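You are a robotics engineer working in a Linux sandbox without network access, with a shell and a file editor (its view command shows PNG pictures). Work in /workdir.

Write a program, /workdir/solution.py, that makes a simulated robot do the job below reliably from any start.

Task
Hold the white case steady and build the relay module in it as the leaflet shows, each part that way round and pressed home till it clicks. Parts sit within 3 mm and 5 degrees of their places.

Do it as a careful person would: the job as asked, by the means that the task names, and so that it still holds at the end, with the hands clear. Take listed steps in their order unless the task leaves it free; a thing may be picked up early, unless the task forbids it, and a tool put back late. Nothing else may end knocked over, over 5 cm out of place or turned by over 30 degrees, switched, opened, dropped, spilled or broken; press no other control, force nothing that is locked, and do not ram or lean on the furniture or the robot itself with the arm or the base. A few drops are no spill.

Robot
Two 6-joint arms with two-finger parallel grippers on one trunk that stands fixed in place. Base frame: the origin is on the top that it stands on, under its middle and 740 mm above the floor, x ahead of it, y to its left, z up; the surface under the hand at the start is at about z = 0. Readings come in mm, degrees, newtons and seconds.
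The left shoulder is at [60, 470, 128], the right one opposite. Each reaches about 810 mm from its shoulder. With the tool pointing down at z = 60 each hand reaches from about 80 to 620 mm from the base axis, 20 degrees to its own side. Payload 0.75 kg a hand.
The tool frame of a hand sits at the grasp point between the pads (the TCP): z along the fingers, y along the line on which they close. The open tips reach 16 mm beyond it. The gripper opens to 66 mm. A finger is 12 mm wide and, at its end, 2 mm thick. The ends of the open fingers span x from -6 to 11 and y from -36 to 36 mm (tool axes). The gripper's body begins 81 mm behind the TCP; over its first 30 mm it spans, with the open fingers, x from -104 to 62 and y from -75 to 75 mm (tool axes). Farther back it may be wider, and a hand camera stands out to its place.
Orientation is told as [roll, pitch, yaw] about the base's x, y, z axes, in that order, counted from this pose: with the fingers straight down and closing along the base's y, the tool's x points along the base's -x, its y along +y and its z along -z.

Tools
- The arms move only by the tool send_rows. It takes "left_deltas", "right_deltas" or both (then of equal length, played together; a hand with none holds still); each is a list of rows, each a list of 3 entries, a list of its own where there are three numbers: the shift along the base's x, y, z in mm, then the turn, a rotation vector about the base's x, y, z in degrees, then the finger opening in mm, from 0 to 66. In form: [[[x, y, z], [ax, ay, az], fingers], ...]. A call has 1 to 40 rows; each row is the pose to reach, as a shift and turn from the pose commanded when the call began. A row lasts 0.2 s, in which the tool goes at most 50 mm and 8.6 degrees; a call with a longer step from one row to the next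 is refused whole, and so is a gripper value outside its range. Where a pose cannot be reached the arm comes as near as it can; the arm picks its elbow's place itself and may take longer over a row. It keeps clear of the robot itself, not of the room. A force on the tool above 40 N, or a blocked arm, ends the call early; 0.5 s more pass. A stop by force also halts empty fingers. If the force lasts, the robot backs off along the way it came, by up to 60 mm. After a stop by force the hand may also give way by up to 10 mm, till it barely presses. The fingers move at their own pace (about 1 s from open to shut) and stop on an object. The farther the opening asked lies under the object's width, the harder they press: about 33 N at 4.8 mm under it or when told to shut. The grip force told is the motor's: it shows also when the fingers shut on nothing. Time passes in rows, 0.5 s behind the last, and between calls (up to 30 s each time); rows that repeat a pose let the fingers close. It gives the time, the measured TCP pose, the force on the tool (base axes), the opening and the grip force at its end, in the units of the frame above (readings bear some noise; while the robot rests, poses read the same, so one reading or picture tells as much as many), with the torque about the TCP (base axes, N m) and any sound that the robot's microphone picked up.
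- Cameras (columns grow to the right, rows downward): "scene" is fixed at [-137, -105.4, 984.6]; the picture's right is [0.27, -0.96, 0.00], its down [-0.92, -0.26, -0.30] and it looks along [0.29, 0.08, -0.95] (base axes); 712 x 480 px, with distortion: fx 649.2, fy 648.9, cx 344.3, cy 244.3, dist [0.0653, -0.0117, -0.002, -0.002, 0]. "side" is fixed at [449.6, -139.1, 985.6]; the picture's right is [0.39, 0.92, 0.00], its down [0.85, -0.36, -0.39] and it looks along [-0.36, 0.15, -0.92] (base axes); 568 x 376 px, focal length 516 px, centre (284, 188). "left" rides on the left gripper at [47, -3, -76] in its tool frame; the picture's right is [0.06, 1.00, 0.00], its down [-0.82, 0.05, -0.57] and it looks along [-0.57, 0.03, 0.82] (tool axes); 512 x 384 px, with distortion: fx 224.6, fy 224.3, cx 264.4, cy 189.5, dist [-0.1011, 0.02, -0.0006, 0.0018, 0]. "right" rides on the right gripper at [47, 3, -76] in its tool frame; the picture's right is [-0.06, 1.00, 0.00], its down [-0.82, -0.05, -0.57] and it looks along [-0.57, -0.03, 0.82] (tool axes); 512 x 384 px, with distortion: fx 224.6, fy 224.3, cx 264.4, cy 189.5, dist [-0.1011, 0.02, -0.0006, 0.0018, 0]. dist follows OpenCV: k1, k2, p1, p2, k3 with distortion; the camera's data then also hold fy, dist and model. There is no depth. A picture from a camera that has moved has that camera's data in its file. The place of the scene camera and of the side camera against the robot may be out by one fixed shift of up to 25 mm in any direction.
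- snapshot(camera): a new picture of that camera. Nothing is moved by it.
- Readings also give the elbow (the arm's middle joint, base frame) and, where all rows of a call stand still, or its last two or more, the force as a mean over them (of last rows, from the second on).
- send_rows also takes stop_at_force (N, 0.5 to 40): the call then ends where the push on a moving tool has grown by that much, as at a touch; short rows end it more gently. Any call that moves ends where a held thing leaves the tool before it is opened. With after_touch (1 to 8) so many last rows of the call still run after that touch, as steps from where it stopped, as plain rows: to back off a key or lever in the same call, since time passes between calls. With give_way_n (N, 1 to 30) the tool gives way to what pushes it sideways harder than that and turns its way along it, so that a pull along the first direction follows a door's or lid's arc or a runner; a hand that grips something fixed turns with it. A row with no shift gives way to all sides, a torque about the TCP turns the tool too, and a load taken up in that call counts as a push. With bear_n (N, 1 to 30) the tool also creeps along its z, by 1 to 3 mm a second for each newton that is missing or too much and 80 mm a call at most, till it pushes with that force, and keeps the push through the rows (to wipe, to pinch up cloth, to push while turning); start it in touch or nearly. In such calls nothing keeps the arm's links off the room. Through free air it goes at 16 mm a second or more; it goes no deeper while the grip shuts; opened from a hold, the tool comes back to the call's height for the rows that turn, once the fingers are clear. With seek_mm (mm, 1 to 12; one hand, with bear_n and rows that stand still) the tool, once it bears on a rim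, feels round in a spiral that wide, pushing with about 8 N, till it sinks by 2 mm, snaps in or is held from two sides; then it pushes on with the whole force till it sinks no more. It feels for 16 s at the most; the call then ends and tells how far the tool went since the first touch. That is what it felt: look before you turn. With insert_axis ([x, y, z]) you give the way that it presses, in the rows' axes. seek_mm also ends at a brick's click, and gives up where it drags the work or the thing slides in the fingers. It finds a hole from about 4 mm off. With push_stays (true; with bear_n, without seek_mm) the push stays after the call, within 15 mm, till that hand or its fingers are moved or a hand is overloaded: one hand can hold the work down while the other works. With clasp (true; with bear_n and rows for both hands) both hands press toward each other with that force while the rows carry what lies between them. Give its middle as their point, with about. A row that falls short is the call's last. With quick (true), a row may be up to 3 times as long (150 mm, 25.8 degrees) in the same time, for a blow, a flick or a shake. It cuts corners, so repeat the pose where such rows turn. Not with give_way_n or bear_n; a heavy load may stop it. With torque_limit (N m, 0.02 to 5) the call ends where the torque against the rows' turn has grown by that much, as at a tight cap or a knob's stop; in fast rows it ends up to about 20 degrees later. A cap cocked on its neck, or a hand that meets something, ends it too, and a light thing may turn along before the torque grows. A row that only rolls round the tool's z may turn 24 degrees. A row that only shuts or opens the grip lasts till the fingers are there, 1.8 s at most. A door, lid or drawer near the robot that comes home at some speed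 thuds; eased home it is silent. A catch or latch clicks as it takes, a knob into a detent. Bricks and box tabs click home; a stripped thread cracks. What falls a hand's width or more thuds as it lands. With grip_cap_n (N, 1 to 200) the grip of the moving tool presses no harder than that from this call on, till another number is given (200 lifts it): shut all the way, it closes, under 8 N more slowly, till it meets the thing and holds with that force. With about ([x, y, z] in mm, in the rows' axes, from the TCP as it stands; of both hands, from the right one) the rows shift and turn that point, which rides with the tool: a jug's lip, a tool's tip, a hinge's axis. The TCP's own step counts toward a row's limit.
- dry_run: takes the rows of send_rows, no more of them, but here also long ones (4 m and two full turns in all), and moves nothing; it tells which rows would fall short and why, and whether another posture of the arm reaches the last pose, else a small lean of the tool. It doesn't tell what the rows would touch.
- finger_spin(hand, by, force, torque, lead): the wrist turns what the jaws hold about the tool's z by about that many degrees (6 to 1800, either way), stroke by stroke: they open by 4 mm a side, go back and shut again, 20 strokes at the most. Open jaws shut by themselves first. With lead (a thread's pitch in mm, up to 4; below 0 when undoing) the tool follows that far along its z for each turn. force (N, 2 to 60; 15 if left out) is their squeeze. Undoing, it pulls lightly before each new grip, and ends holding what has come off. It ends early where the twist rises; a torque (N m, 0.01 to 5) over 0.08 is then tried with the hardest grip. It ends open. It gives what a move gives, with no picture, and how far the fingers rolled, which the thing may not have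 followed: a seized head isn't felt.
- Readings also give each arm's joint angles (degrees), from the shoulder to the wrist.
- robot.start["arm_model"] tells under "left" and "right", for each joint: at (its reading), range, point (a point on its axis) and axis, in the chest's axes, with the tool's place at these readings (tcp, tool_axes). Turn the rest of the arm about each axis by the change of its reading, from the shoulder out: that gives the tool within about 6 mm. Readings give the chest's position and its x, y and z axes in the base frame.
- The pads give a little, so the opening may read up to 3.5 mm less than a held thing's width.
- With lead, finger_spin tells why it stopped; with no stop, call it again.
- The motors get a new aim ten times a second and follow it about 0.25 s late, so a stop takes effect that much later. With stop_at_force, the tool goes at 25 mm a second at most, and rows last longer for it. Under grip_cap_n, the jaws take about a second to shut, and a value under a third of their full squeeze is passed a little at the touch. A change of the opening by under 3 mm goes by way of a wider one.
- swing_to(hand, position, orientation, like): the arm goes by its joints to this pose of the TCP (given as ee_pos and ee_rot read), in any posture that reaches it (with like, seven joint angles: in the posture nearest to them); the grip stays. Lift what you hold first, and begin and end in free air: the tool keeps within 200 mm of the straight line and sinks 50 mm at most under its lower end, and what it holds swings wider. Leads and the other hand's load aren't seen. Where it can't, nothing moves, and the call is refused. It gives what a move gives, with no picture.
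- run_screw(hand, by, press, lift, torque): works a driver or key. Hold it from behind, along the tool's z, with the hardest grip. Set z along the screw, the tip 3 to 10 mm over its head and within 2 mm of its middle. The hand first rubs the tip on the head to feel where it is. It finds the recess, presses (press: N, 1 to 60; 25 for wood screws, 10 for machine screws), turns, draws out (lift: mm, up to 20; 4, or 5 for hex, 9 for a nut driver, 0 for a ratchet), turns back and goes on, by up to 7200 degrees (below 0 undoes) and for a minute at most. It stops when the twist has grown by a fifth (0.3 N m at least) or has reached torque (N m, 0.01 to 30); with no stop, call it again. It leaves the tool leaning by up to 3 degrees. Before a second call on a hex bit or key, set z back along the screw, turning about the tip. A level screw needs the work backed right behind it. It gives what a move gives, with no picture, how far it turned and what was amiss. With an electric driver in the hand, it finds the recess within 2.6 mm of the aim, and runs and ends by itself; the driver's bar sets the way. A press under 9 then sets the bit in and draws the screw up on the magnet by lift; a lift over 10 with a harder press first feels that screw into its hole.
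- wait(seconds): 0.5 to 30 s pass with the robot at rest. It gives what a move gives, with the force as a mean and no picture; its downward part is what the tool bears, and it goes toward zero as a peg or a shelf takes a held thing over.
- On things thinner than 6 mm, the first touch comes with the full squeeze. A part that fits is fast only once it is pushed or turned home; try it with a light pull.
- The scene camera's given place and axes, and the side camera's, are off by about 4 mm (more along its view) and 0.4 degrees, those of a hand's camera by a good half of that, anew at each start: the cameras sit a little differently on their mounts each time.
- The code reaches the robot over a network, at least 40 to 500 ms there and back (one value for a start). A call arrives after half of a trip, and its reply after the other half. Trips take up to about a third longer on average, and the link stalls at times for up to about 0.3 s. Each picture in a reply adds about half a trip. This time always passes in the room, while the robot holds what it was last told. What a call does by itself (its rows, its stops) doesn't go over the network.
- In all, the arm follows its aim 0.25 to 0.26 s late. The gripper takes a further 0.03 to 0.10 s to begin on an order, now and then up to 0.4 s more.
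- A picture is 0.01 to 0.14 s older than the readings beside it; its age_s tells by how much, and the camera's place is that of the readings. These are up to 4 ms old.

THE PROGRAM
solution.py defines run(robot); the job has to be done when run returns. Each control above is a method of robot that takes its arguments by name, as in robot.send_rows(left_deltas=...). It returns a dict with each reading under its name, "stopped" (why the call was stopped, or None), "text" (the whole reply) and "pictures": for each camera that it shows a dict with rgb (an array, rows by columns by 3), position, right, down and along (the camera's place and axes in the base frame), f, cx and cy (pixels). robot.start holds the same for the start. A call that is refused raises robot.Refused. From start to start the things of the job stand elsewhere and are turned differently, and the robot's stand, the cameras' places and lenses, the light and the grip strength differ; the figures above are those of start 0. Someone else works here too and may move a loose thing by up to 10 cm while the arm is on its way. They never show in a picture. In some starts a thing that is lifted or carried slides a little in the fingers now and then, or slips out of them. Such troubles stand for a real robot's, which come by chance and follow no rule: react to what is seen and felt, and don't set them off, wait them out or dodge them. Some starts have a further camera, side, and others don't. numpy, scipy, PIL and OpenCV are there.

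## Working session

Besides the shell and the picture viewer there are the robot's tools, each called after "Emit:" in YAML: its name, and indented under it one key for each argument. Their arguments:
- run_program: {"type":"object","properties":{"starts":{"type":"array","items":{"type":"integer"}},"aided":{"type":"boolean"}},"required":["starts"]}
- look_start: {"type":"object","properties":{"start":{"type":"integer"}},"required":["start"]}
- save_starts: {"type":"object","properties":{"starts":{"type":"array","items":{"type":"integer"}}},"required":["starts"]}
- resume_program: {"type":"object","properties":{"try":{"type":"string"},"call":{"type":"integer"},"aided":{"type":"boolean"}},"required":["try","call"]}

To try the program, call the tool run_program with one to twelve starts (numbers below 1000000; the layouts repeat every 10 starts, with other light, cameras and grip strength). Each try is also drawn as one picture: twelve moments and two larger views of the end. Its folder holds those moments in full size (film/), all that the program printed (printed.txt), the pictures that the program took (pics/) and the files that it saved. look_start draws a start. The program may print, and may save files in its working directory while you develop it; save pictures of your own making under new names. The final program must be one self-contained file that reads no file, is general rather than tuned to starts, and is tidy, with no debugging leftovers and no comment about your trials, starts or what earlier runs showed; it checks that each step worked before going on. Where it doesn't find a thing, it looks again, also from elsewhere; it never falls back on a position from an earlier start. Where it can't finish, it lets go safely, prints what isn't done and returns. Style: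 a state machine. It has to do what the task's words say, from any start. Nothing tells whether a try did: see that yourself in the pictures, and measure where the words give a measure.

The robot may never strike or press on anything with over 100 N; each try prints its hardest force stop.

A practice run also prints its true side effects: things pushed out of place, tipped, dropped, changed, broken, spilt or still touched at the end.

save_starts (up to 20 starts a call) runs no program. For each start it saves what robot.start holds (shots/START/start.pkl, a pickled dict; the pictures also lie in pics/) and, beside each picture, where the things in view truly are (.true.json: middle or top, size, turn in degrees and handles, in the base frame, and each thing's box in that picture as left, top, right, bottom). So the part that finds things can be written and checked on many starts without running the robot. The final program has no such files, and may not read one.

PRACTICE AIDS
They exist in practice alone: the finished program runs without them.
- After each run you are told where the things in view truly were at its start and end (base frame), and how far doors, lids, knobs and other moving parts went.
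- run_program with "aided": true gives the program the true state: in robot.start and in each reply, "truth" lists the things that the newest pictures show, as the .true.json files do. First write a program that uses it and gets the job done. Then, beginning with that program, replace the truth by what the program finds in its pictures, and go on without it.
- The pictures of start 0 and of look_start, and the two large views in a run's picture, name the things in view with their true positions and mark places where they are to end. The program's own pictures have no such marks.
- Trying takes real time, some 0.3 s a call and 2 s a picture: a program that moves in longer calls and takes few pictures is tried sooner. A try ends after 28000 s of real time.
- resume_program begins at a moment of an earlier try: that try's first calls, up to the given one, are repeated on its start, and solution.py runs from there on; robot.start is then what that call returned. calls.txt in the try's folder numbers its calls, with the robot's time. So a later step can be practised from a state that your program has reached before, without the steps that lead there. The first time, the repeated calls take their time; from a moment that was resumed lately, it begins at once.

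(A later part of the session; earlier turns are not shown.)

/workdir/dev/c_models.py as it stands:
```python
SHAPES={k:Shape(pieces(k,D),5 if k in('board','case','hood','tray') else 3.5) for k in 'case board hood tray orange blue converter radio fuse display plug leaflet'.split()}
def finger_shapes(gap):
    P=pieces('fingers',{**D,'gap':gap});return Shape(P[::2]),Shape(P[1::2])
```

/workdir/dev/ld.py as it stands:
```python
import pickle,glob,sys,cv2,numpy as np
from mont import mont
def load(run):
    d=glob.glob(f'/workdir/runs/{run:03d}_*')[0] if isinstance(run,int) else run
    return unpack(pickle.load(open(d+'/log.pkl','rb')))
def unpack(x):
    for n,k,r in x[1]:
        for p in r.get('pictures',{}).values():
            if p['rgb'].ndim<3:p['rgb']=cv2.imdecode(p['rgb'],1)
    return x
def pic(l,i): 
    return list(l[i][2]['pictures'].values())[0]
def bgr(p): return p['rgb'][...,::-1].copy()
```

```bash
cd /workdir; cat src/g_things.py; cat src/c_models.py; cat dev/sh.py | head -40
```

```text
# ----------------------------------------------------------------------------
# The things of the job, and the leaflet's steps.
# ----------------------------------------------------------------------------

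DOWN, TO_BACK, TO_FRONT = np.array([0.0, 0, -1]), np.array([0.0, 1, 0]), np.array([0.0, -1, 0])
BOARD_Z = 8.0
SOCKET_Z = BOARD_Z + 4.4
HOOD_Z = BOARD_Z + 2.1
PLUG_Z = BOARD_Z + 7.5
RAIL_HEIGHT = 12.0

TRAY_PLACES = {'orange relay 1': (-71.2, 30), 'blue relay 1': (-23.2, 30), 'blue relay 2': (24.8, 30),
               'orange relay 2': (72.8, 30), 'radio': (-75, -30), 'converter': (-31, -30),
               'fuse': (7, -30), 'display': (67, -30)}


@dataclass(eq=False)
class Grip:
    """Where the fingers take a thing, in its frame."""
    width: float
    opening: float       # before and after the hold
    middle: tuple        # x and y of the pads
    tips_z: float
    yaws: tuple          # directions in which the hand may face
    pitches: tuple       # leans of the hand, the best first
    slack: float = 3.5   # by how much the width may be off

    def grasps(self):
        """Every grasp, with a small cost for being less handy."""
        return [(grasp_pose(self, yaw, pitch), 0.03 * rank)
                for yaw in self.yaws for rank, pitch in enumerate(self.pitches)]

    def is_met_by(self, gap):
        return abs(gap - self.width + 1) < self.slack


@dataclass
class Step:
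    """One part's way home, in the case's frame."""
    name: str
    kind: str
    hand: str
    home: np.ndarray
    axis: np.ndarray
    depth: float         # from meeting the rim to home

    @property
    def is_sideways(self):
        return self.axis is not DOWN

    @property
    def hides_case(self):
        return self.kind in ('board', 'hood')

    def short_of_home(self, gap):
        return shift(*-self.axis * gap) @ self.home


LEANS = (0, -6, -12, -18, -24, -30, -36, 8, 16, 24)
GRIPS = {
    'left ear': Grip(24, 44, (-89.3, 0), 4.0, (0, 180), (-45, -50, -40, -54, -34, -28, -22, 22, 28, 34)),
    'right ear': Grip(24, 44, (89.3, 0), 4.0, (180, 0), (-45, -50, -40, -54, -34, -28, -22, 22, 28, 34)),
    'board': Grip(14, 30, (5.6, 0), 14.0, (90, -90), LEANS + (30,)),
    'hood': Grip(56, 66, (0, 0), 26.0, (0, 180), LEANS + (30,)),
    'orange': Grip(29, 43, (0, 0), 16.5, (0, 180), LEANS),
    'blue': Grip(29, 43, (0, 0), 14.0, (0, 180), LEANS),
    'converter': Grip(32, 46, (0, 0), 13.0, (0, 180), LEANS),
    'radio': Grip(32, 46, (0, 0), 14.0, (0, 180), LEANS),
    'fuse': Grip(22, 36, (0, 0), 13.0, (0, 180), LEANS),
    'display': Grip(38, 52, (0, 0), 9.5, (0, 180), LEANS),
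    'plug': Grip(22, 36, (0, -5), 4.0, (90, -90), LEANS),
}
STEPS = (
    [Step('board', 'board', 'left', shift(z=BOARD_Z), DOWN, 14 - BOARD_Z)]
    + [Step(name, name.split()[0], 'right', shift(x, 0, SOCKET_Z), DOWN, 5.5)
       for name, x in (('orange relay 1', -63), ('blue relay 1', -46), ('blue relay 2', -29),
                       ('orange relay 2', -12), ('converter', 27), ('fuse', 63), ('radio', 46))]
    + [Step('hood', 'hood', 'left', shift(z=HOOD_Z), DOWN, 36),
       Step('display', 'display', 'right', shift(36, 0, HOOD_Z + 41.8), DOWN, 6.5)]
    + [Step('front left plug', 'plug', 'right', upright(-36, -47.3, PLUG_Z, 0), TO_BACK, 8),
       Step('front right plug', 'plug', 'left', upright(36, -47.3, PLUG_Z, 0), TO_BACK, 8),
       Step('back right plug', 'plug', 'left', upright(36, 47.3, PLUG_Z, 180), TO_FRONT, 8),
       Step('back left plug', 'plug', 'right', upright(-36, 47.3, PLUG_Z, 180), TO_FRONT, 8)])

BULKS = {
    'case': [(-80, 80, -46, 46, 0, 14), (-102, 102, -12, 12, 0, 14)],
    'board': [(-76.5, 76.5, -42.5, 42.5, 0, 1.6), (-72.5, 71, -18, 18, 0, 10.1), (-1.4, 12.6, -20, 20, 0, 31.7)]
    + [(x - 13, x + 13, y - 7, y + 7, 0, 20.4) for x in (-36, 36) for y in (-35.5, 35.5)],
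    'rails': [(-50, 50, -48, 48, 0, 12)],
}


def grasp_pose(grip, yaw, pitch):
    """The tool's pose in the thing's frame."""
    tool = pointing((0, 0, 0), yaw, pitch)
    pad, corners = apply(tool, [3.0, 0, 10]), apply(tool, [[-1.8, 0, 16], [8.4, 0, 16]])
    return shift(grip.middle[0] - pad[0], grip.middle[1] - pad[1], grip.tips_z - corners[:, 2].min()) @ tool


class Thing:
    """A thing lies by itself, sits in another, or is held by an arm: its host.

    A part that has toppled has the shape, and the frame, of the way it lies.
    """

    def __init__(self, name, kind, place=None, host=None):
        self.name, self.kind, self.face, self.may_topple = name, kind, 0, host is not None
        self.floor, self.held_by = RAIL_HEIGHT if kind == 'board' else 0.0, None
        self.guesses = []  # the faces that it was thought to lie on since it fell
        self.put(host, place)

    @property
    def shape(self):
        return lying(self.kind, self.face)

    @property
    def is_upright_plug(self):
        return self.kind == 'plug' and not self.face

    def grip(self, yaws=(0, 180), pitches=LEANS):
        if not self.face:
            return GRIPS[self.kind]
        (x, _, z), width = self.shape.pieces[0][1].mean(axis=(0, 1)), 2 * self.shape.high[1]
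        return Grip(width, width + 14, (max(x, self.shape.low[0] + 10.5), 0), max(z - 7, 2.5), yaws, pitches)

    def cross_grip(self):
        width = 2 * self.shape.high[0]
        return Grip(width, width + 12, (0, 0), self.grip().tips_z, (90, -90), LEANS)

    def put(self, host, place):
        self.host, self.place = host, place
        self.seen, self.site, self.astray = {}, None, False

    def fall(self):
        """It has left the hand, and has to be looked for below it."""
        pose = self.pose()
        self.put(None, upright(*pose[:2, 3], 0, yaw_of(pose)))
        self.floor, self.astray, self.guesses = 0.0, True, []
        self.may_topple = self.kind not in ('board', 'hood')

    def pose(self, arm=None):
        """Its pose; for an arm, as that arm's camera last saw it."""
        if isinstance(self.host, Thing):
            return self.host.pose(arm) @ self.place
        if self.host:
            return self.host.pose @ self.place
        return self.seen[arm].pose() if arm in self.seen else self.place

    def root(self):
        return self.host.root() if isinstance(self.host, Thing) else self

    def bulk(self):
        if self.kind in BULKS:
            return [(np.array(b[::2], float), np.array(b[1::2], float)) for b in BULKS[self.kind]]
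        return [(self.shape.low, self.shape.high)]

    def boxes(self):
        if self.kind == 'leaflet':
            sheet = self.pose() @ shift(0, -96, 0) @ turn(x=62)
            return [(sheet, np.array([-210.0, 0, -120]), np.array([210.0, 300, 0]))]
        return [(self.pose(), low, high) for low, high in self.bulk()]

    def balls(self):
        """Balls that fill it, in its host's frame."""
        found = []
        for low, high in self.bulk():
            radius = np.clip((high - low).min() / 2, 5, 12)
            inset = np.minimum(0.75 * radius, (high - low) / 2)
            ticks = [np.linspace(a, b, int(np.ceil((b - a) / 28)) + 1) for a, b in zip(low + inset, high - inset)]
            found += [[*centre, radius] for centre in itertools.product(*ticks)]
        return placed(self.place, np.array(found))
# ----------------------------------------------------------------------------
# The models. A thing's x is along the case, away from the red corner; its y
# points to the back; its z is up from its underside.
# ----------------------------------------------------------------------------

SIDES = (-1, 1)
PLUG_POLES = np.linspace(-7.7, 7.7, 4)


def slab(half_x, half_y, z0, z1, colour):
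    return box(-half_x, half_x, -half_y, half_y, z0, z1, colour)


def pocketed(x0, x1, half_y, z0, z1, floor, pockets, colour):
    """A block with pockets, each given by its middle's x, its half width and its half length."""
    pieces = []
    for x, width, length in pockets:
        pieces += [box(x0, x - width, -half_y, half_y, z0, z1, colour),
                   box(x - width, x + width, -length, length, 0.1, floor, colour)]
        pieces += [box(x - width, x + width, side * length, side * half_y, z0, z1, colour) for side in SIDES]
        x0 = x + width
    return pieces + [box(x0, x1, -half_y, half_y, z0, z1, colour)]


def case_pieces():
    pieces = [slab(77, 42.5, 0, 2.5, 'white'), slab(70.2, 2.8, 2.5, 7.4, 'white'),
              prism([(-77, 42.5), (-77, 31.6), (-66.1, 42.5)], 2.5, 14, 'key')]
    for side in SIDES:
        pieces += [box(-80, 80, side * 42.5, side * 46, 0, 14, 'white'),
                   box(side * 77, side * 80, -42.5, 42.5, 0, 14, 'white'),
                   box(side * 80, side * 102, -12, 12, 0, 14, 'white'), dot(side * 91, 0, 2.9, 14, 'hole'),
                   box(-77.4, 77.4, side * 37.2, side * 42.5, 2.5, 7.4, 'white')]
    return pieces


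def board_pieces():
    pieces = [prism([(-76.5, -42.5), (76.5, -42.5), (76.5, 42.5), (-64.5, 42.5), (-76.5, 30.5)], 0, 1.6, 'pcb')]
    pieces += pocketed(-72.2, -1.7, 16, 1.6, 10.2, 1.7, [(x, 4.5, 10.8) for x in (-63, -46, -29, -12)], 'socket')
    pieces += pocketed(16.4, 71, 18, 1.6, 10.2, 1.7, [(27, 5.5, 13), (46, 2.6, 14.1), (63, 3.4, 8.1)], 'socket')
    pieces += [box(3.85, 7.95, -20, 20, 1.6, 31.7, 'fins')]
    pieces += [box(-1.05, 12.85, y - 0.6, y + 0.6, 1.6, 31.7, 'fins') for y in np.linspace(-19.4, 19.4, 8)]
    for x, side in itertools.product((-36, 36), SIDES):
        back, mouth = side * 34, side * 42.5
        pieces += [box(x - 12.9, x + 12.9, side * 28.6, back, 1.6, 20.5, 'header')]
        pieces += [box(x - 12.9, x + 12.9, back, mouth, *heights, 'header') for heights in ((1.6, 11.4), (18, 20.5))]
        pieces += [box(x + way * 10.2, x + way * 12.9, back, mouth, 11.4, 18, 'header') for way in SIDES]
    return pieces


def hood_pieces():
    return (pocketed(-76.3, 76.3, 27.8, 0, 48, 40, [(36.1, 16.4, 9.7)], 'hood')
            + [patch(-71.8, -55.9, -27.7, 27.7, 48, 'band')]
            + [patch(-46, -10, y - 0.95, y + 0.95, 48, 'ink') for y in range(0, 24, 4)])


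def module_pieces(body, foot, colour, foot_colour='black'):
    """A part that stands on a foot."""
    return [slab(body[0], body[1], 7, body[2], colour), slab(*foot, 0, 7, foot_colour)]


def plug_pieces():
    return ([box(-11, 11, -12.9, 4.8, 0, 12.8, 'plug'), box(-9.6, 9.6, 4.8, 12.9, 3, 9.8, 'plug')]
            + [dot(x, -6.3, 1.9, 12.8, 'screw') for x in PLUG_POLES]
            + [box(x - 1.6, x + 1.6, -12.95, -12.9, 3.5, 8, 'hole') for x in PLUG_POLES])


def finger_shapes(gap):
    """Both fingers' blades, and their roots, in the tool's frame."""
    tip = [(8.4, 0, 15.8), (-1.8, 0, 16.2), (-1.8, 0.9, 16.2), (8.4, 0.9, 15.8)]
    heel = [(21, 4, -52), (-25.4, 6.3, -52), (-15, 31.6, -52), (21.6, 31.6, -52)]
    root = [(-25, -50), (18, -40), (27, -48), (29, -60), (20, -80), (-25, -80)]
    inner, outer = ([(x, y, z) for x, z in root] for y in (6, 45))
    return [Shape([loft(*(np.add(rings, [0, gap / 2, 0]) * [1, side, 1]), 'finger') for side in SIDES])
            for rings in ([tip, heel], [inner, outer])]


SHEET = np.array([(-210, -96, 0), (210, -96, 0), (210, 45, 265), (-210, 45, 265)])
SHAPES = {
    'case': Shape(case_pieces()),
    'board': Shape(board_pieces()),
    'hood': Shape(hood_pieces()),
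    'tray': Shape([box(-99.8, 100.6, -54.1, 58.1, 0, 11.6, 'tray')]),
    'leaflet': Shape([loft(SHEET, SHEET + [0, 2, 0], 'white')], 3.5),
    'orange': Shape(module_pieces((6.25, 14.4, 31.5), (4.1, 10.4), 'orange'), 3.5),
    'blue': Shape(module_pieces((6.25, 14.4, 31.5), (4.1, 10.4), 'blue'), 3.5),
    'fuse': Shape(module_pieces((6, 11, 27.5), (3.2, 7.6), 'yellow', 'yellow'), 3.5),
    'converter': Shape(module_pieces((7.9, 15.9, 28.5), (5.5, 13), 'silver')
                       + [patch(-6, 6, -14, 14, 28.5, 'label')], 3.5),
    'radio': Shape(module_pieces((5.9, 15.8, 31.5), (2.2, 13.5), 'red', 'gold')
                   + [patch(-5.6, 5.6, -14.9, 4.8, 31.5, 'label'), dot(0, 10.3, 3, 32, 'gold')], 3.5),
    'display': Shape(module_pieces((25.4, 18.7, 19), (16, 9.5), 'black') + [patch(-21, 21, -3, 15, 19, 'screen')]
                     + [dot(x, -10.8, 3.5, 19.5, 'label') for x in (-14, 0, 14)], 3.5),
    'plug': Shape(plug_pieces(), 3.5),
}
# The ways in which a part can lie. A quarter turn about y takes the last to one of the four before it, and those
# to the first.
FACES = [np.eye(4)] + [turn(y=90) @ turn(z=yaw) for yaw in (0, 180, 90, -90)] + [turn(y=180) @ turn(z=90)]
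QUARTER_TURN = turn(y=-90)


def resting(shape, attitude):
    """The pose that lays a shape, turned by right angles, down on the origin."""
    corners = apply(attitude, [shape.low, shape.high])
    return shift(*-corners.mean(axis=0)[:2], -corners[:, 2].min()) @ attitude


@functools.cache
def lying(kind, face):
    """The shape of a part that lies on one of its faces."""
    return SHAPES[kind].moved(resting(SHAPES[kind], FACES[face])) if face else SHAPES.get(kind)
"""python sh.py run call... : overlays of the fits made in those pictures"""
from ld import *
import os
def sh(run,calls,sc=1.5,cols=3,crop=None,lines=True,out='a',gamma=.75):
    d=sorted(glob.glob(f'/workdir/runs/{run}*'))[0];s,l=load(d);N=pickle.load(open(d+'/notes.pkl','rb'));ims=[]
    for c in calls:
        o=cv2.resize((255*(bgr(pic(l,c-1))/255)**gamma).astype(np.uint8),None,fx=sc,fy=sc,interpolation=cv2.INTER_CUBIC)
        for n in N:
            if n.get('call')==c-1 and lines:
                for p,q,w in zip(n['a'].astype(float),n['b'].astype(float),n['w']):cv2.line(o,tuple(np.round(((p+.5)*sc-.5)*16).astype(int)),tuple(np.round(((q+.5)*sc-.5)*16).astype(int)),(0,255,255) if w>.45 else (0,0,255),1,cv2.LINE_AA,4)
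        if crop:o=o[int(crop[1]*sc):int(crop[3]*sc),int(crop[0]*sc):int(crop[2]*sc)]
        ims.append(o)
    cv2.imwrite(f'/workdir/v/{out}.png',mont(ims,cols,1,calls))
if __name__=='__main__':
    kw=dict(a.split('=') for a in sys.argv[2:] if '=' in a)
    sh(sys.argv[1],[int(a) for a in sys.argv[2:] if '=' not in a],**{k:eval(v) for k,v in kw.items()})
```

```bash
cd /workdir/dev; python sh.py 060_start123 228 230 232 235 239 243 251 261 275 "crop=(130,60,400,330)" sc=2; cp ../v/a.png ../v/b.png;  python sh.py 060_start123 228 230 232 235 239 243 251 261 275 "crop=(130,60,400,330)" sc=2 lines=False; f=../runs/060_start123/trace.txt; sed -n "408,608p" $f | grep -v "rate 33[6-9]\|rate 34[0-9] right converter q 0.[0-4]" | cut -c1-150 | head -70
```

```text
 chart [ 0.1  0.1 -0.1  1.9 -3.3 -3.   0.5  0.3 -0.1 -3.2 -0.3  3.2] [ 0.3 11.7 -5.3] [('tray', 249, -229, -69), ('case', 172, 63, -116), ('hood', 205
CK 338 (338) CHOOSE converter 773s
  plan 14 take 15 converter y180p-12 hold 15 y180p22 x (-89.3, 0)
CK 338 (338) STAND_UP converter 773s
   rate 341 right converter q 0.69 sup 0.86 at [ 132. -272.   -4.] 145 tilt 1.1
   see 343 converter sup 0.87 n 66 [ 0.4 -0.1 -1.2  0.   2.  -0.3] tilt 0.9 z -4.8
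   see 350 converter sup 0.67 n 59 [-0.2  0.   0.   0.   0.1 -0. ] tilt 0.6 z 42.9
   see 352 converter sup 0.61 n 60 [ 0.  0. -0.  0. -0.  0.] tilt 89.1 z 63.9
CK 357 (357) CHOOSE converter 806s
  plan 14 take 15 converter y180p-12 hold 15 y180p22 x (-89.3, 0)
CK 357 (357) FIND converter 806s
   rate 363 right converter q 0.49 sup 0.62 at [ 136. -277.    0.] -35 tilt 0.1
   rate 363 right converter q 0.14 sup 0.25 at [ 145. -275.    3.] 55 tilt 0.9
   rate 363 right converter q 0.51 sup 0.62 at [ 136. -277.    0.] 145 tilt 0.1
   rate 363 right converter q 0.12 sup 0.25 at [ 137. -286.    3.] -125 tilt 0.9
   rate 363 right converter q 0.45 sup 0.54 at [ 137. -277.    0.] -43 tilt 0.3
   rate 363 right converter q 0.21 sup 0.42 at [ 134. -271.   -2.] 47 tilt 0.3
   rate 363 right converter q 0.13 sup 0.49 at [ 131. -272.   -4.] 138 tilt 0.2
   rate 363 right converter q 0.22 sup 0.40 at [ 133. -276.   -1.] -133 tilt 0.3
   rate 363 right converter q 0.45 sup 0.54 at [ 137. -277.    0.] -43 tilt 0.3
   rate 363 right converter q 0.21 sup 0.42 at [ 134. -271.   -2.] 47 tilt 0.3
   rate 363 right converter q 0.13 sup 0.49 at [ 131. -272.   -4.] 138 tilt 0.2
   rate 363 right converter q 0.22 sup 0.40 at [ 133. -276.   -1.] -133 tilt 0.3
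   rate 363 right converter q 0.30 sup 0.40 at [ 130. -278.   -0.] -69 tilt 1.2
   rate 363 right converter q 0.23 sup 0.34 at [ 134. -273.   -1.] 21 tilt 0.6
   rate 363 right converter q 0.18 sup 0.33 at [ 135. -278.    2.] 111 tilt 0.6
   rate 363 right converter q 0.23 sup 0.41 at [ 136. -278.    1.] -159 tilt 0.5
   rate 363 right converter q 0.30 sup 0.40 at [ 130. -278.   -0.] -69 tilt 1.2
   rate 363 right converter q 0.23 sup 0.34 at [ 134. -273.   -1.] 21 tilt 0.6
   rate 363 right converter q 0.18 sup 0.33 at [ 135. -278.    2.] 111 tilt 0.6
   rate 363 right converter q 0.23 sup 0.41 at [ 136. -278.    1.] -159 tilt 0.5
   rate 363 right converter q 0.14 sup 0.33 at [ 137. -269.    1.] 157 tilt 0.1
   rate 363 right converter q 0.14 sup 0.47 at [ 133. -275.    2.] -113 tilt 1.0
   rate 363 right converter q 0.12 sup 0.26 at [ 131. -266.   -1.] -23 tilt 0.1
   rate 363 right converter q 0.15 sup 0.47 at [ 133. -275.    2.] 67 tilt 1.0
   rate 365 right converter q 0.60 sup 0.70 at [ 136. -277.   -0.] -35 tilt 0.1
   rate 365 right converter q 0.14 sup 0.26 at [ 140. -284.   -2.] 56 tilt 0.6
   rate 365 right converter q 0.61 sup 0.70 at [ 136. -277.   -0.] 145 tilt 0.1
   rate 365 right converter q 0.15 sup 0.27 at [ 129. -276.   -2.] -125 tilt 0.7
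   rate 365 right converter q 0.37 sup 0.49 at [ 138. -273.   -1.] -39 tilt 0.8
   rate 365 right converter q 0.16 sup 0.33 at [ 134. -267.   -1.] 51 tilt 0.4
   rate 365 right converter q 0.27 sup 0.44 at [ 137. -273.   -1.] 141 tilt 0.7
   rate 365 right converter q 0.16 sup 0.35 at [ 132. -270.   -2.] -129 tilt 0.6
   rate 365 right converter q 0.37 sup 0.49 at [ 138. -273.   -1.] -39 tilt 0.8
   rate 365 right converter q 0.16 sup 0.33 at [ 134. -267.   -1.] 51 tilt 0.4
   rate 365 right converter q 0.27 sup 0.44 at [ 137. -273.   -1.] 141 tilt 0.7
   rate 365 right converter q 0.16 sup 0.35 at [ 132. -270.   -2.] -129 tilt 0.6
   rate 365 right converter q 0.42 sup 0.60 at [ 135. -278.    3.] 53 tilt 0.4
   rate 365 right converter q 0.14 sup 0.24 at [ 131. -283.   -0.] 143 tilt 0.2
   rate 365 right converter q 0.24 sup 0.57 at [ 135. -279.    0.] -127 tilt 0.6
   rate 365 right converter q 0.20 sup 0.33 at [ 131. -283.    0.] -37 tilt 0.2
   rate 365 right converter q 0.42 sup 0.60 at [ 135. -278.    3.] 53 tilt 0.4
   rate 365 right converter q 0.14 sup 0.24 at [ 131. -283.   -0.] 143 tilt 0.2
   rate 365 right converter q 0.24 sup 0.57 at [ 135. -279.    0.] -127 tilt 0.6
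   rate 365 right converter q 0.20 sup 0.33 at [ 131. -283.    0.] -37 tilt 0.2
   rate 365 right converter q 0.10 sup 0.19 at [ 152. -252.    1.] 60 tilt 0.1
   rate 365 right converter q 0.07 sup 0.13 at [ 150. -255.   -2.] 150 tilt 0.2
   rate 365 right converter q 0.09 sup 0.18 at [ 152. -252.    1.] -120 tilt 0.1
   rate 365 right converter q 0.07 sup 0.13 at [ 150. -255.   -2.] -30 tilt 0.1
   rate 365 right converter q 0.50 sup 0.62 at [ 136. -277.    1.] 145 tilt 0.2
   rate 365 right converter q 0.61 sup 0.72 at [ 136. -277.    0.] 145 tilt 0.1
   rate 365 right converter q 0.49 sup 0.62 at [ 136. -277.    1.] -35 tilt 0.2
   rate 365 right converter q 0.60 sup 0.72 at [ 136. -277.    1.] -35 tilt 0.1
   rate 365 right converter q 0.44 sup 0.54 at [ 137. -277.   -0.] -43 tilt 0.6
   rate 365 right converter q 0.33 sup 0.45 at [ 138. -274.    1.] -43 tilt 0.6
   rate 365 right converter q 0.44 sup 0.54 at [ 137. -277.   -0.] -43 tilt 0.6
   rate 365 right converter q 0.33 sup 0.45 at [ 138. -274.    1.] -43 tilt 0.6
   rate 365 right converter q 0.31 sup 0.41 at [ 131. -278.   -1.] -69 tilt 1.8
   rate 365 right converter q 0.17 sup 0.26 at [ 132. -276.    1.] -69 tilt 1.4
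   rate 365 right converter q 0.50 sup 0.62 at [ 136. -277.    0.] 145 tilt 0.1
```

View /workdir/v/b.png

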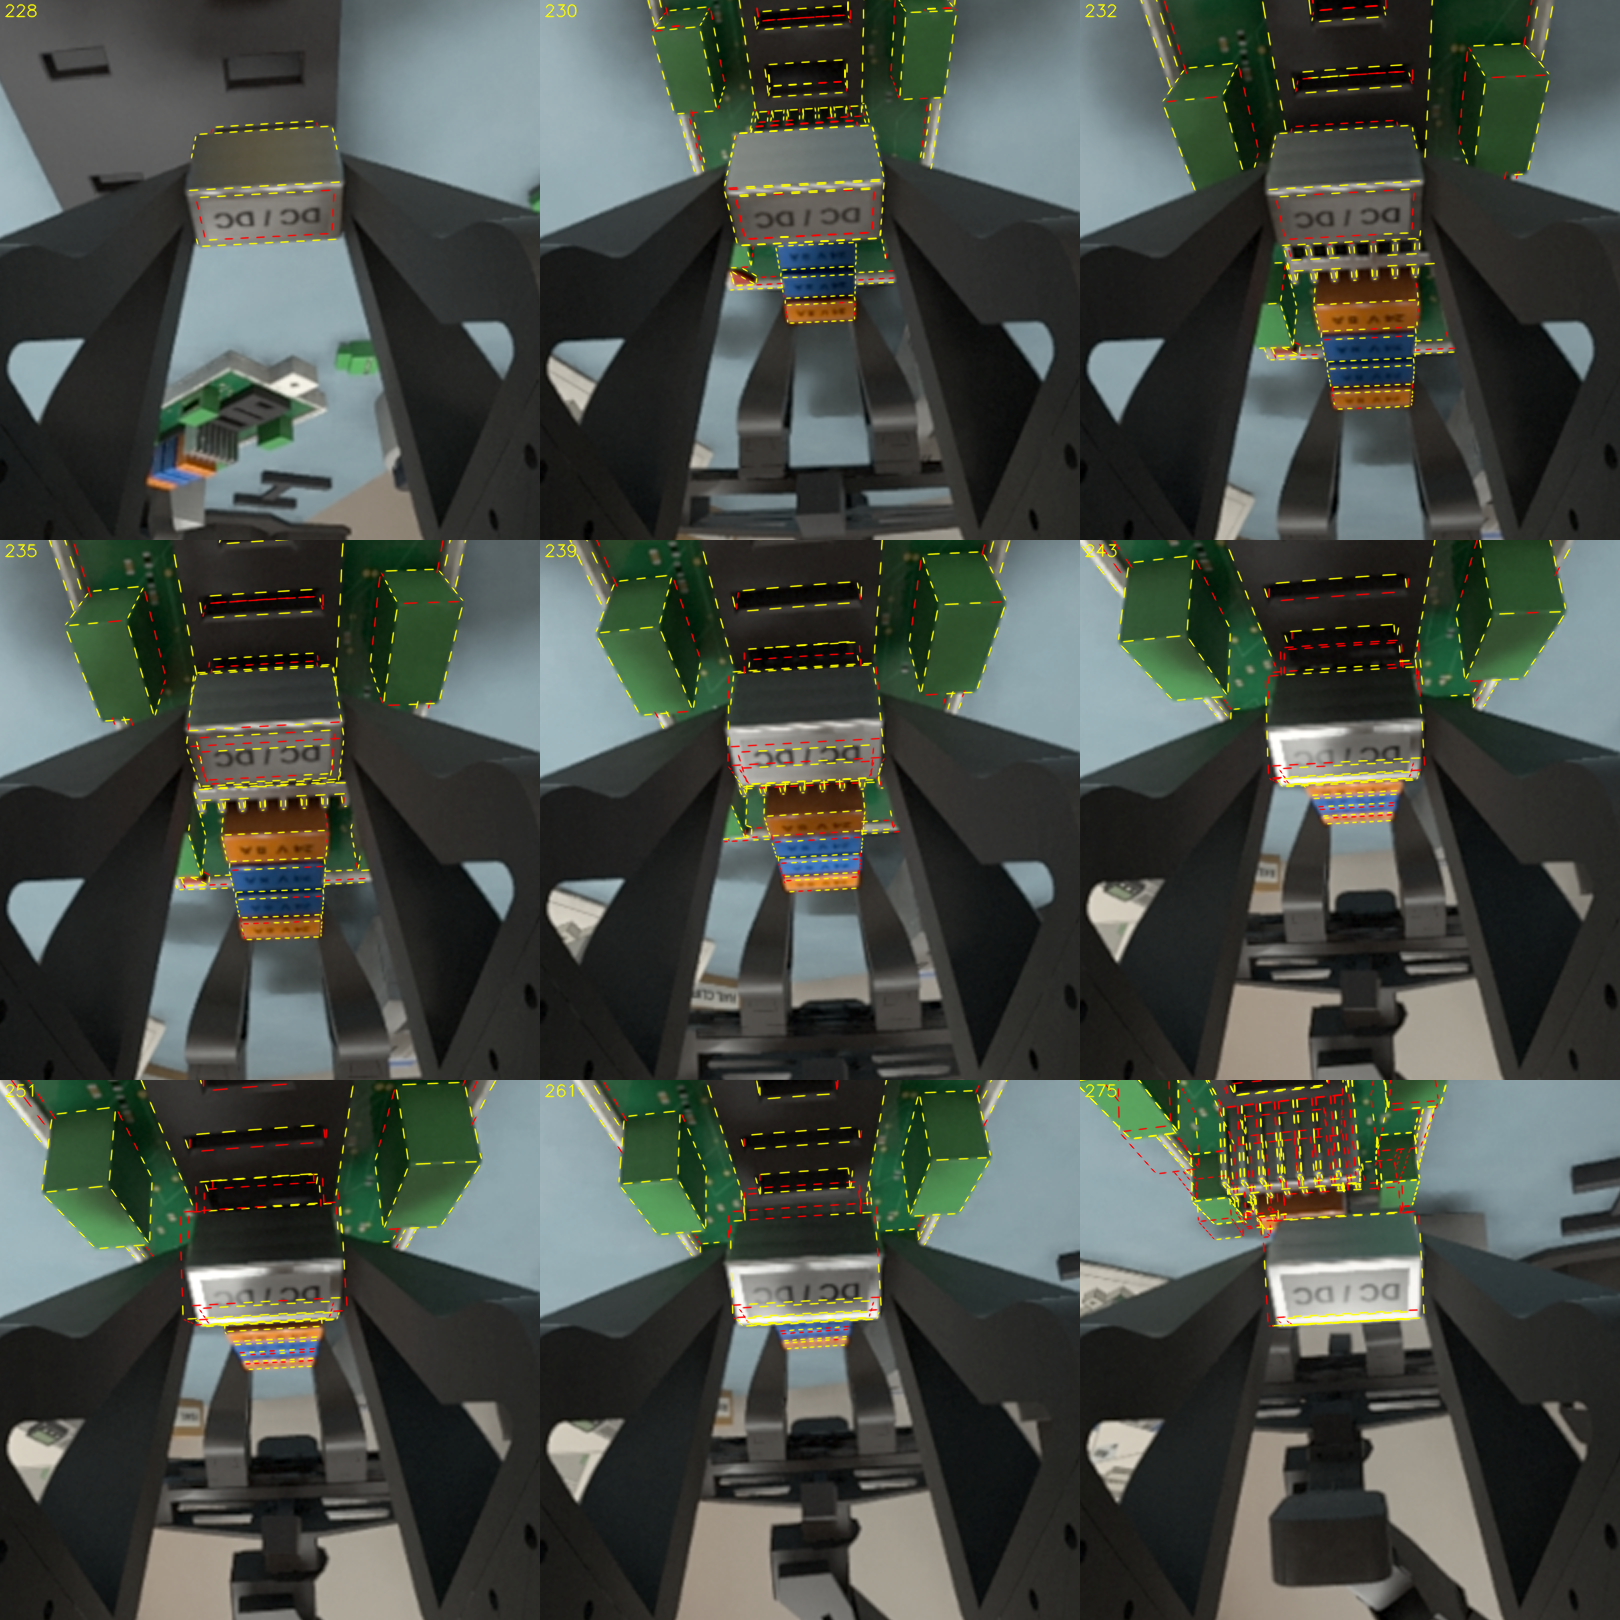

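View /workdir/v/a.png

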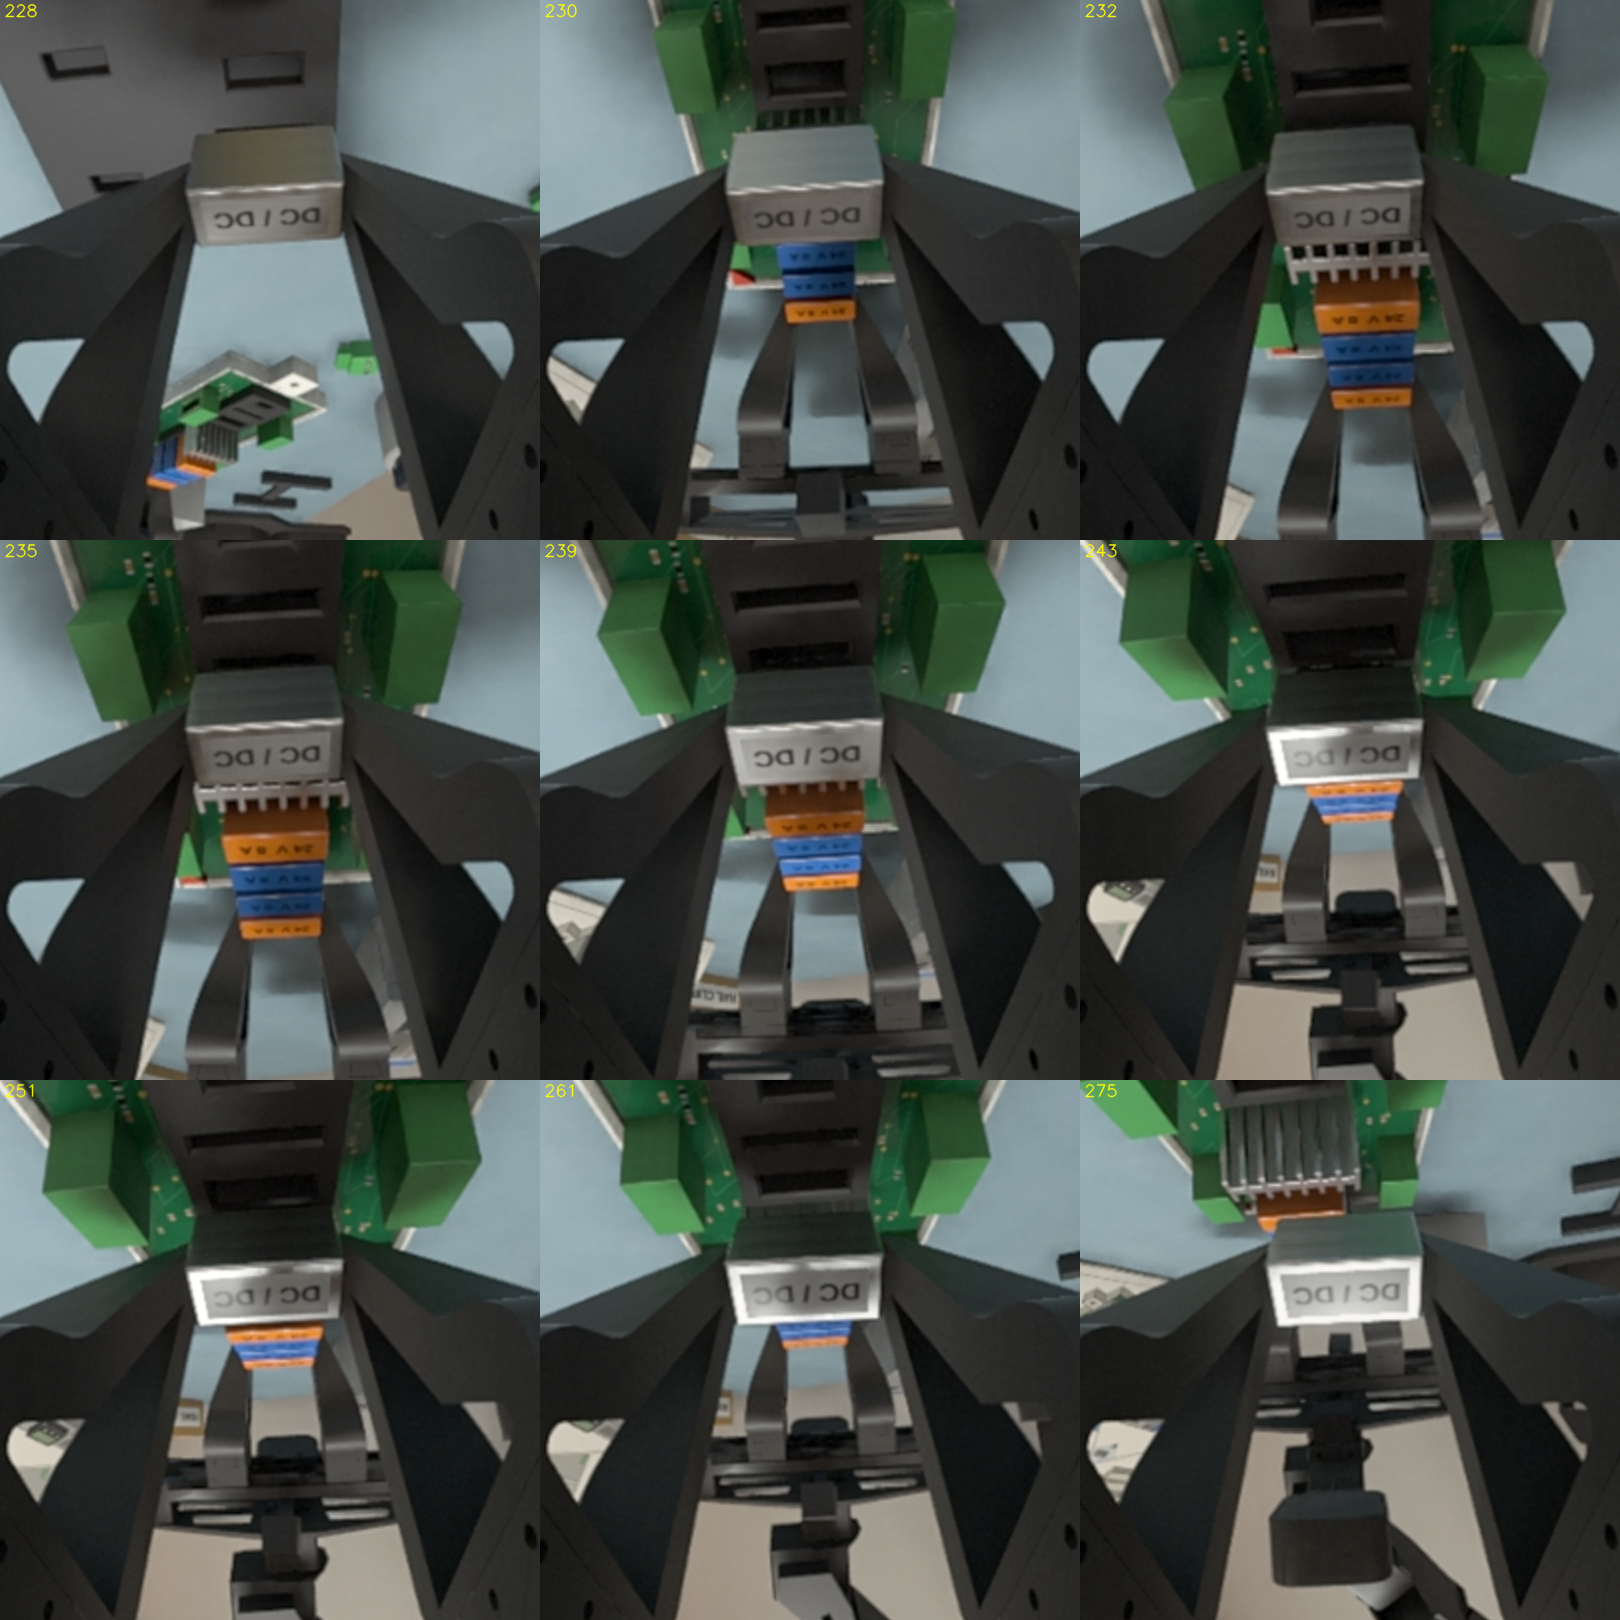

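```bash
cd /workdir; cat src/d_view.py | sed -n 1,203p; cat dev/ld.py
```

```text
# ----------------------------------------------------------------------------
# Seeing: fitting a model's edges to a picture gives its pose in the camera.
# ----------------------------------------------------------------------------


class View:
    """One picture with its lens. All model poses in it are in the camera's frame."""

    def __init__(self, picture):
        self.rgb = np.asarray(picture['rgb'], np.float32)
        self.smooth = cv2.GaussianBlur(self.rgb, (0, 0), 0.7)
        self.size = np.array(self.rgb.shape[1::-1])
        self.focal = np.array([picture['f'], picture.get('fy', picture['f'])])
        self.centre = np.array([picture['cx'], picture['cy']])
        self.dist = np.array(picture.get('dist', np.zeros(5)), float)
        axes = np.array([picture['right'], picture['down'], picture['along']], float).T
        self.given = shift(*picture['position'])
        self.given[:3, :3] = Rotation.from_matrix(axes).as_matrix()
        self.eye, self.fingers, self.colours = None, [], None

    @property
    def pose(self):
        return self.eye.pose() if self.eye else self.given

    def project(self, points):
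        depth = np.maximum(points[..., 2], 1.0)
        x, y = points[..., 0] / depth, points[..., 1] / depth
        k1, k2, p1, p2, k3 = self.dist[:5]
        r2 = np.minimum(x * x + y * y, 4.0)
        gain = 1 + r2 * (k1 + r2 * (k2 + r2 * k3))
        u = x * gain + 2 * p1 * x * y + p2 * (r2 + 2 * x * x)
        v = y * gain + 2 * p2 * x * y + p1 * (r2 + 2 * y * y)
        return np.stack([u, v], axis=-1) * self.focal + self.centre

    def inside(self, pixels, margin=2):
        return ((pixels > margin) & (pixels < self.size - 1 - margin)).all(axis=-1)

    def sample(self, pixels):
        flat = pixels.reshape(len(pixels), -1, 2).astype(np.float32)
        found = cv2.remap(self.smooth, flat[..., 0], flat[..., 1], cv2.INTER_LINEAR,
                          borderMode=cv2.BORDER_REPLICATE)
        return found.reshape(*pixels.shape[:-1], 3)


def crowding(middles, spans):
    """How many of the lengths lie on top of each one in the picture, itself included."""
    ways, apart = unit(spans), middles - middles[:, None]
    along = np.abs((apart * ways[:, None]).sum(axis=2))
    across = np.abs(apart[..., 0] * ways[:, 1:] - apart[..., 1] * ways[:, :1])
    overlap = np.clip(1 - along / np.linalg.norm(spans, axis=1), 0, 1)
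    return (overlap * np.exp(-0.5 * (across / 1.5) ** 2) * (np.abs(ways @ ways.T) > 0.97)).sum(axis=1)


class Edges:
    """The lengths of edge that a group of bodies should show, and the contrast across each."""

    def __init__(self, view, group, pose, others, up, is_held=False):
        bodies = [(shape, pose @ place) for shape, place in group] + list(others)
        points = np.concatenate([apply(place, shape.points) for shape, place in group])
        halves = np.concatenate([shape.halves @ place[:3, :3].T for shape, place in group])
        seen, half = apply(pose, points), halves @ pose[:3, :3].T
        span = view.project(seen + half) - view.project(seen - half)
        keep = np.flatnonzero(view.inside(view.project(seen), 4) & (seen[:, 2] > 20)
                              & (np.linalg.norm(span, axis=1) > 1.5))
        distance = np.linalg.norm(seen[keep], axis=1)
        keep = keep[cast(bodies + view.fingers, np.zeros(3), unit(seen[keep]))[0] > distance - 0.6]
        rays, across = unit(seen[keep]), unit(np.cross(seen[keep], half[keep]))
        rays = np.r_[rays + across * 1.3 / view.focal[0], rays - across * 1.3 / view.focal[0]]
        depth, colour, normal = cast(bodies + view.fingers, np.zeros(3), rays)
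        level = np.where(normal.any(axis=1), np.abs(normal @ up), 1.0)
        shade = np.log(PALETTE[colour] * (SIDE_SHADE + (1 - SIDE_SHADE) * level)[:, None] + 15)
        n = len(keep)
        contrast = shade[:n] - shade[n:]
        same = colour[:n] == colour[n:]
        height = (rays * normal).sum(axis=1) * np.minimum(depth, 1e4)
        flat = same & ((normal[:n] * normal[n:]).sum(axis=1) > 0.9) & (np.abs(height[:n] - height[n:]) < 2)
        own = NAMES.index('finger') in group[0][0].colours
        at_finger = (colour[:n] == NAMES.index('finger')) | (colour[n:] == NAMES.index('finger'))
        good = ~flat & (~same if own else ~at_finger | (is_held & (np.abs(contrast).max(axis=1) > 1)))
        keep = keep[good]
        self.points, self.halves = points[keep], halves[keep]
        self.across = across[good] @ pose[:3, :3]
        shiny = colour == NAMES.index('silver')
        self.contrast, self.same = contrast[good], (same | shiny[:n] | shiny[n:])[good]
        self.worth = (np.clip(np.linalg.norm(span[keep], axis=1) / 8, 0.3, 1) * np.where(self.same, 0.5, 1)
                      / crowding(view.project(seen[keep]), span[keep]))
        self.pixels = self.normals = self.peaks = self.spots = self.reach = None

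    def measure(self, view, pose, reach):
        """Samples the picture across each length: how much each offset looks like that edge."""
        seen, half = apply(pose, self.points), self.halves @ pose[:3, :3].T
        self.pixels = view.project(seen)
        span = (view.project(seen + half) - view.project(seen - half)) / 2
        self.normals = unit(span)[:, ::-1] * [1, -1]
        towards = view.project(seen + 0.1 * self.across @ pose[:3, :3].T) - self.pixels
        self.normals *= np.sign((towards * self.normals).sum(axis=1))[:, None]
        offsets, taps = np.arange(-reach - 2, reach + 3), np.linspace(-0.75, 0.75, 5)
        grid = (self.pixels[:, None, None] + self.normals[:, None, None] * offsets[:, None, None]
                + span[:, None, None] * taps[:, None])
        profile = view.sample(grid).mean(axis=2)
        rise = profile[:, 2:] - profile[:, :-2]
        relative = rise / ((profile[:, 2:] + profile[:, :-2]) / 2 + 25)
        brightness = self.contrast.mean(axis=1)
        hue = self.contrast - brightness[:, None]
        sure = np.where(self.same, 0.0, np.clip(np.abs(brightness) / 0.5, 0, 1))
        light = relative.mean(axis=2) * np.where(brightness < 0, -1, 1)[:, None]
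        wrong_way = np.where(self.same, 0.7, 0.6 - 1.1 * sure)[:, None]
        tint = (relative * unit(hue)[:, None]).sum(axis=2)
        tinted = np.clip(np.linalg.norm(hue, axis=1) / 0.3, 0, 1)[:, None]
        response = (np.where(light > 0, light, -light * wrong_way) * (1 - 0.6 * tinted * (1 - sure[:, None]))
                    + 1.5 * tinted * tint)
        peak = (response[:, 1:-1] > response[:, :-2]) & (response[:, 1:-1] >= response[:, 2:])
        strength = np.clip((response[:, 1:-1] - 0.02) / 0.12, 0, 1) * view.inside(grid[:, 2:-2, 2], 1)
        rival = cv2.dilate(response.astype(np.float32), np.ones((1, 9), np.uint8))[:, 1:-1]
        self.peaks = strength * peak * np.clip(response[:, 1:-1] / np.maximum(rival, 1e-6), 0, 1)
        steepest = summit(np.linalg.norm(rise, axis=2), 1.5)
        self.spots = offsets[2:-2] + np.where(np.abs(steepest) < 1.3, steepest, summit(response))
        self.reach = reach

    def offsets(self, view, pose):
        return ((view.project(apply(pose, self.points)) - self.pixels) * self.normals).sum(axis=1)

    def slopes(self, view, pose, pivot):
        """Change of each offset with a twist of the group about a frame of its own."""
        base = self.offsets(view, pose)
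        nudged = [pose @ pivot @ from_twist(0.01 * axis) @ inverse(pivot) for axis in np.eye(6)]
        return base, np.stack([self.offsets(view, p) - base for p in nudged], axis=1) / 0.01

    def match(self, offsets, blur):
        """For each length, the residual to the edges found near it, and a weight."""
        gaps = self.spots - offsets[:, None]
        odds = self.peaks * np.exp(-0.5 * (gaps / blur) ** 2)
        total = odds.sum(axis=1)
        return (odds * gaps).sum(axis=1) / (total + 1e-9), total / (total + 0.25)


def summit(values, limit=0.5):
    """Sub-sample place of the top of a parabola through each three neighbours."""
    curve = 2 * values[:, 1:-1] - values[:, :-2] - values[:, 2:]
    place = 0.5 * (values[:, 2:] - values[:, :-2]) / np.maximum(curve, 1e-6)
    return np.where(curve > 0, np.clip(place, -limit, limit), limit)


@dataclass
class Fit:
    pose: np.ndarray           # in the camera's frame
    support: float = 0.0       # how much of the model's edges the picture shows
    count: int = 0             # lengths of edge in sight
    seen: np.ndarray = None    # in the base frame
    quality: float = 0.0       # by edges and colours together
    in_sight: float = 0.0      # the share of its colours that nothing hides
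    lead: float = 0.0          # in quality, over the other ways round
    face: int = 0              # that the thing lies on


def fit(view, group, guess, doubt, others=(), pivot=None, up=None, reach=10, is_held=False):
    """Refines the pose of a rigid group of bodies in the camera's frame.

    doubt: how far off the guess may be (mm and degrees, in the pivot's axes).
    is_held: whether edges that are seen against a finger count too.
    """
    pivot = shift(*group[0][0].middle) if pivot is None else pivot
    up = guess[:3, 2] if up is None else up
    doubt, twist = np.array(doubt, float), np.zeros(6)

    def posed(values):
        return guess @ pivot @ from_twist(values) @ inverse(pivot)

    rounds = ((reach, (2.5, 1.8, 1.4)), (5, (1.4, 1.1, 0.9)), (3, (0.9, 0.8, 0.8)))
    for number, (span, blurs) in enumerate(rounds):
        if number < 2:
            edges = Edges(view, group, posed(twist), others, up, is_held)
            if len(edges.points) < 8:
                return Fit(guess)
            worth = edges.worth
        edges.measure(view, posed(twist), span)
        if number == 0 and reach > 4:
            twist = best_start(edges, edges.slopes(view, guess, pivot)[1], doubt, worth)
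        for blur in blurs:
            offsets, slopes = edges.slopes(view, posed(twist), pivot)
            residual, weight = edges.match(offsets, blur)
            weighted = slopes.T * (weight * worth)
            information = weighted @ slopes + np.diag(doubt ** -2.0)
            twist = twist + np.linalg.solve(information, weighted @ residual - twist / doubt ** 2)
    _, weight = edges.match(edges.offsets(view, posed(twist)), 0.8)
    return Fit(posed(twist), float(weight @ worth / worth.sum() / 0.8), len(worth))


def best_start(edges, slopes, doubt, worth):
    """The twist that lays most edges on the picture's, by sampling ever nearer the best ones."""
    random = np.random.default_rng(0)
    rows = np.arange(len(worth))[:, None]
    field = np.pad(edges.peaks, ((0, 0), (1, 1))).astype(np.float32)
    best, scale = np.zeros((1, 6)), 1.0
    for count, width in ((2500, 1.6), (900, 1.3), (500, 1.0)):
        trials = np.r_[best, best[random.integers(len(best), size=count)]
                       + random.normal(size=(count, 6)) * doubt * scale]
        soft = np.minimum(cv2.GaussianBlur(field, (9, 1), width) * 2.5 * width, 1) * worth[:, None]
        soft[:, [0, -1]] = 0
        columns = np.clip(np.rint(slopes @ trials.T).astype(int) + edges.reach + 1, 0, field.shape[1] - 1)
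        score = soft[rows, columns].sum(axis=0) / worth.sum() - 0.004 * ((trials / doubt) ** 2).sum(axis=1)
        best, scale = trials[np.argsort(-score)[:12]], scale * 0.35
    return best[0]
import pickle,glob,sys,cv2,numpy as np
from mont import mont
def load(run):
    d=glob.glob(f'/workdir/runs/{run:03d}_*')[0] if isinstance(run,int) else run
    return unpack(pickle.load(open(d+'/log.pkl','rb')))
def unpack(x):
    for n,k,r in x[1]:
        for p in r.get('pictures',{}).values():
            if p['rgb'].ndim<3:p['rgb']=cv2.imdecode(p['rgb'],1)
    return x
def pic(l,i): 
    return list(l[i][2]['pictures'].values())[0]
def bgr(p): return p['rgb'][...,::-1].copy()
```

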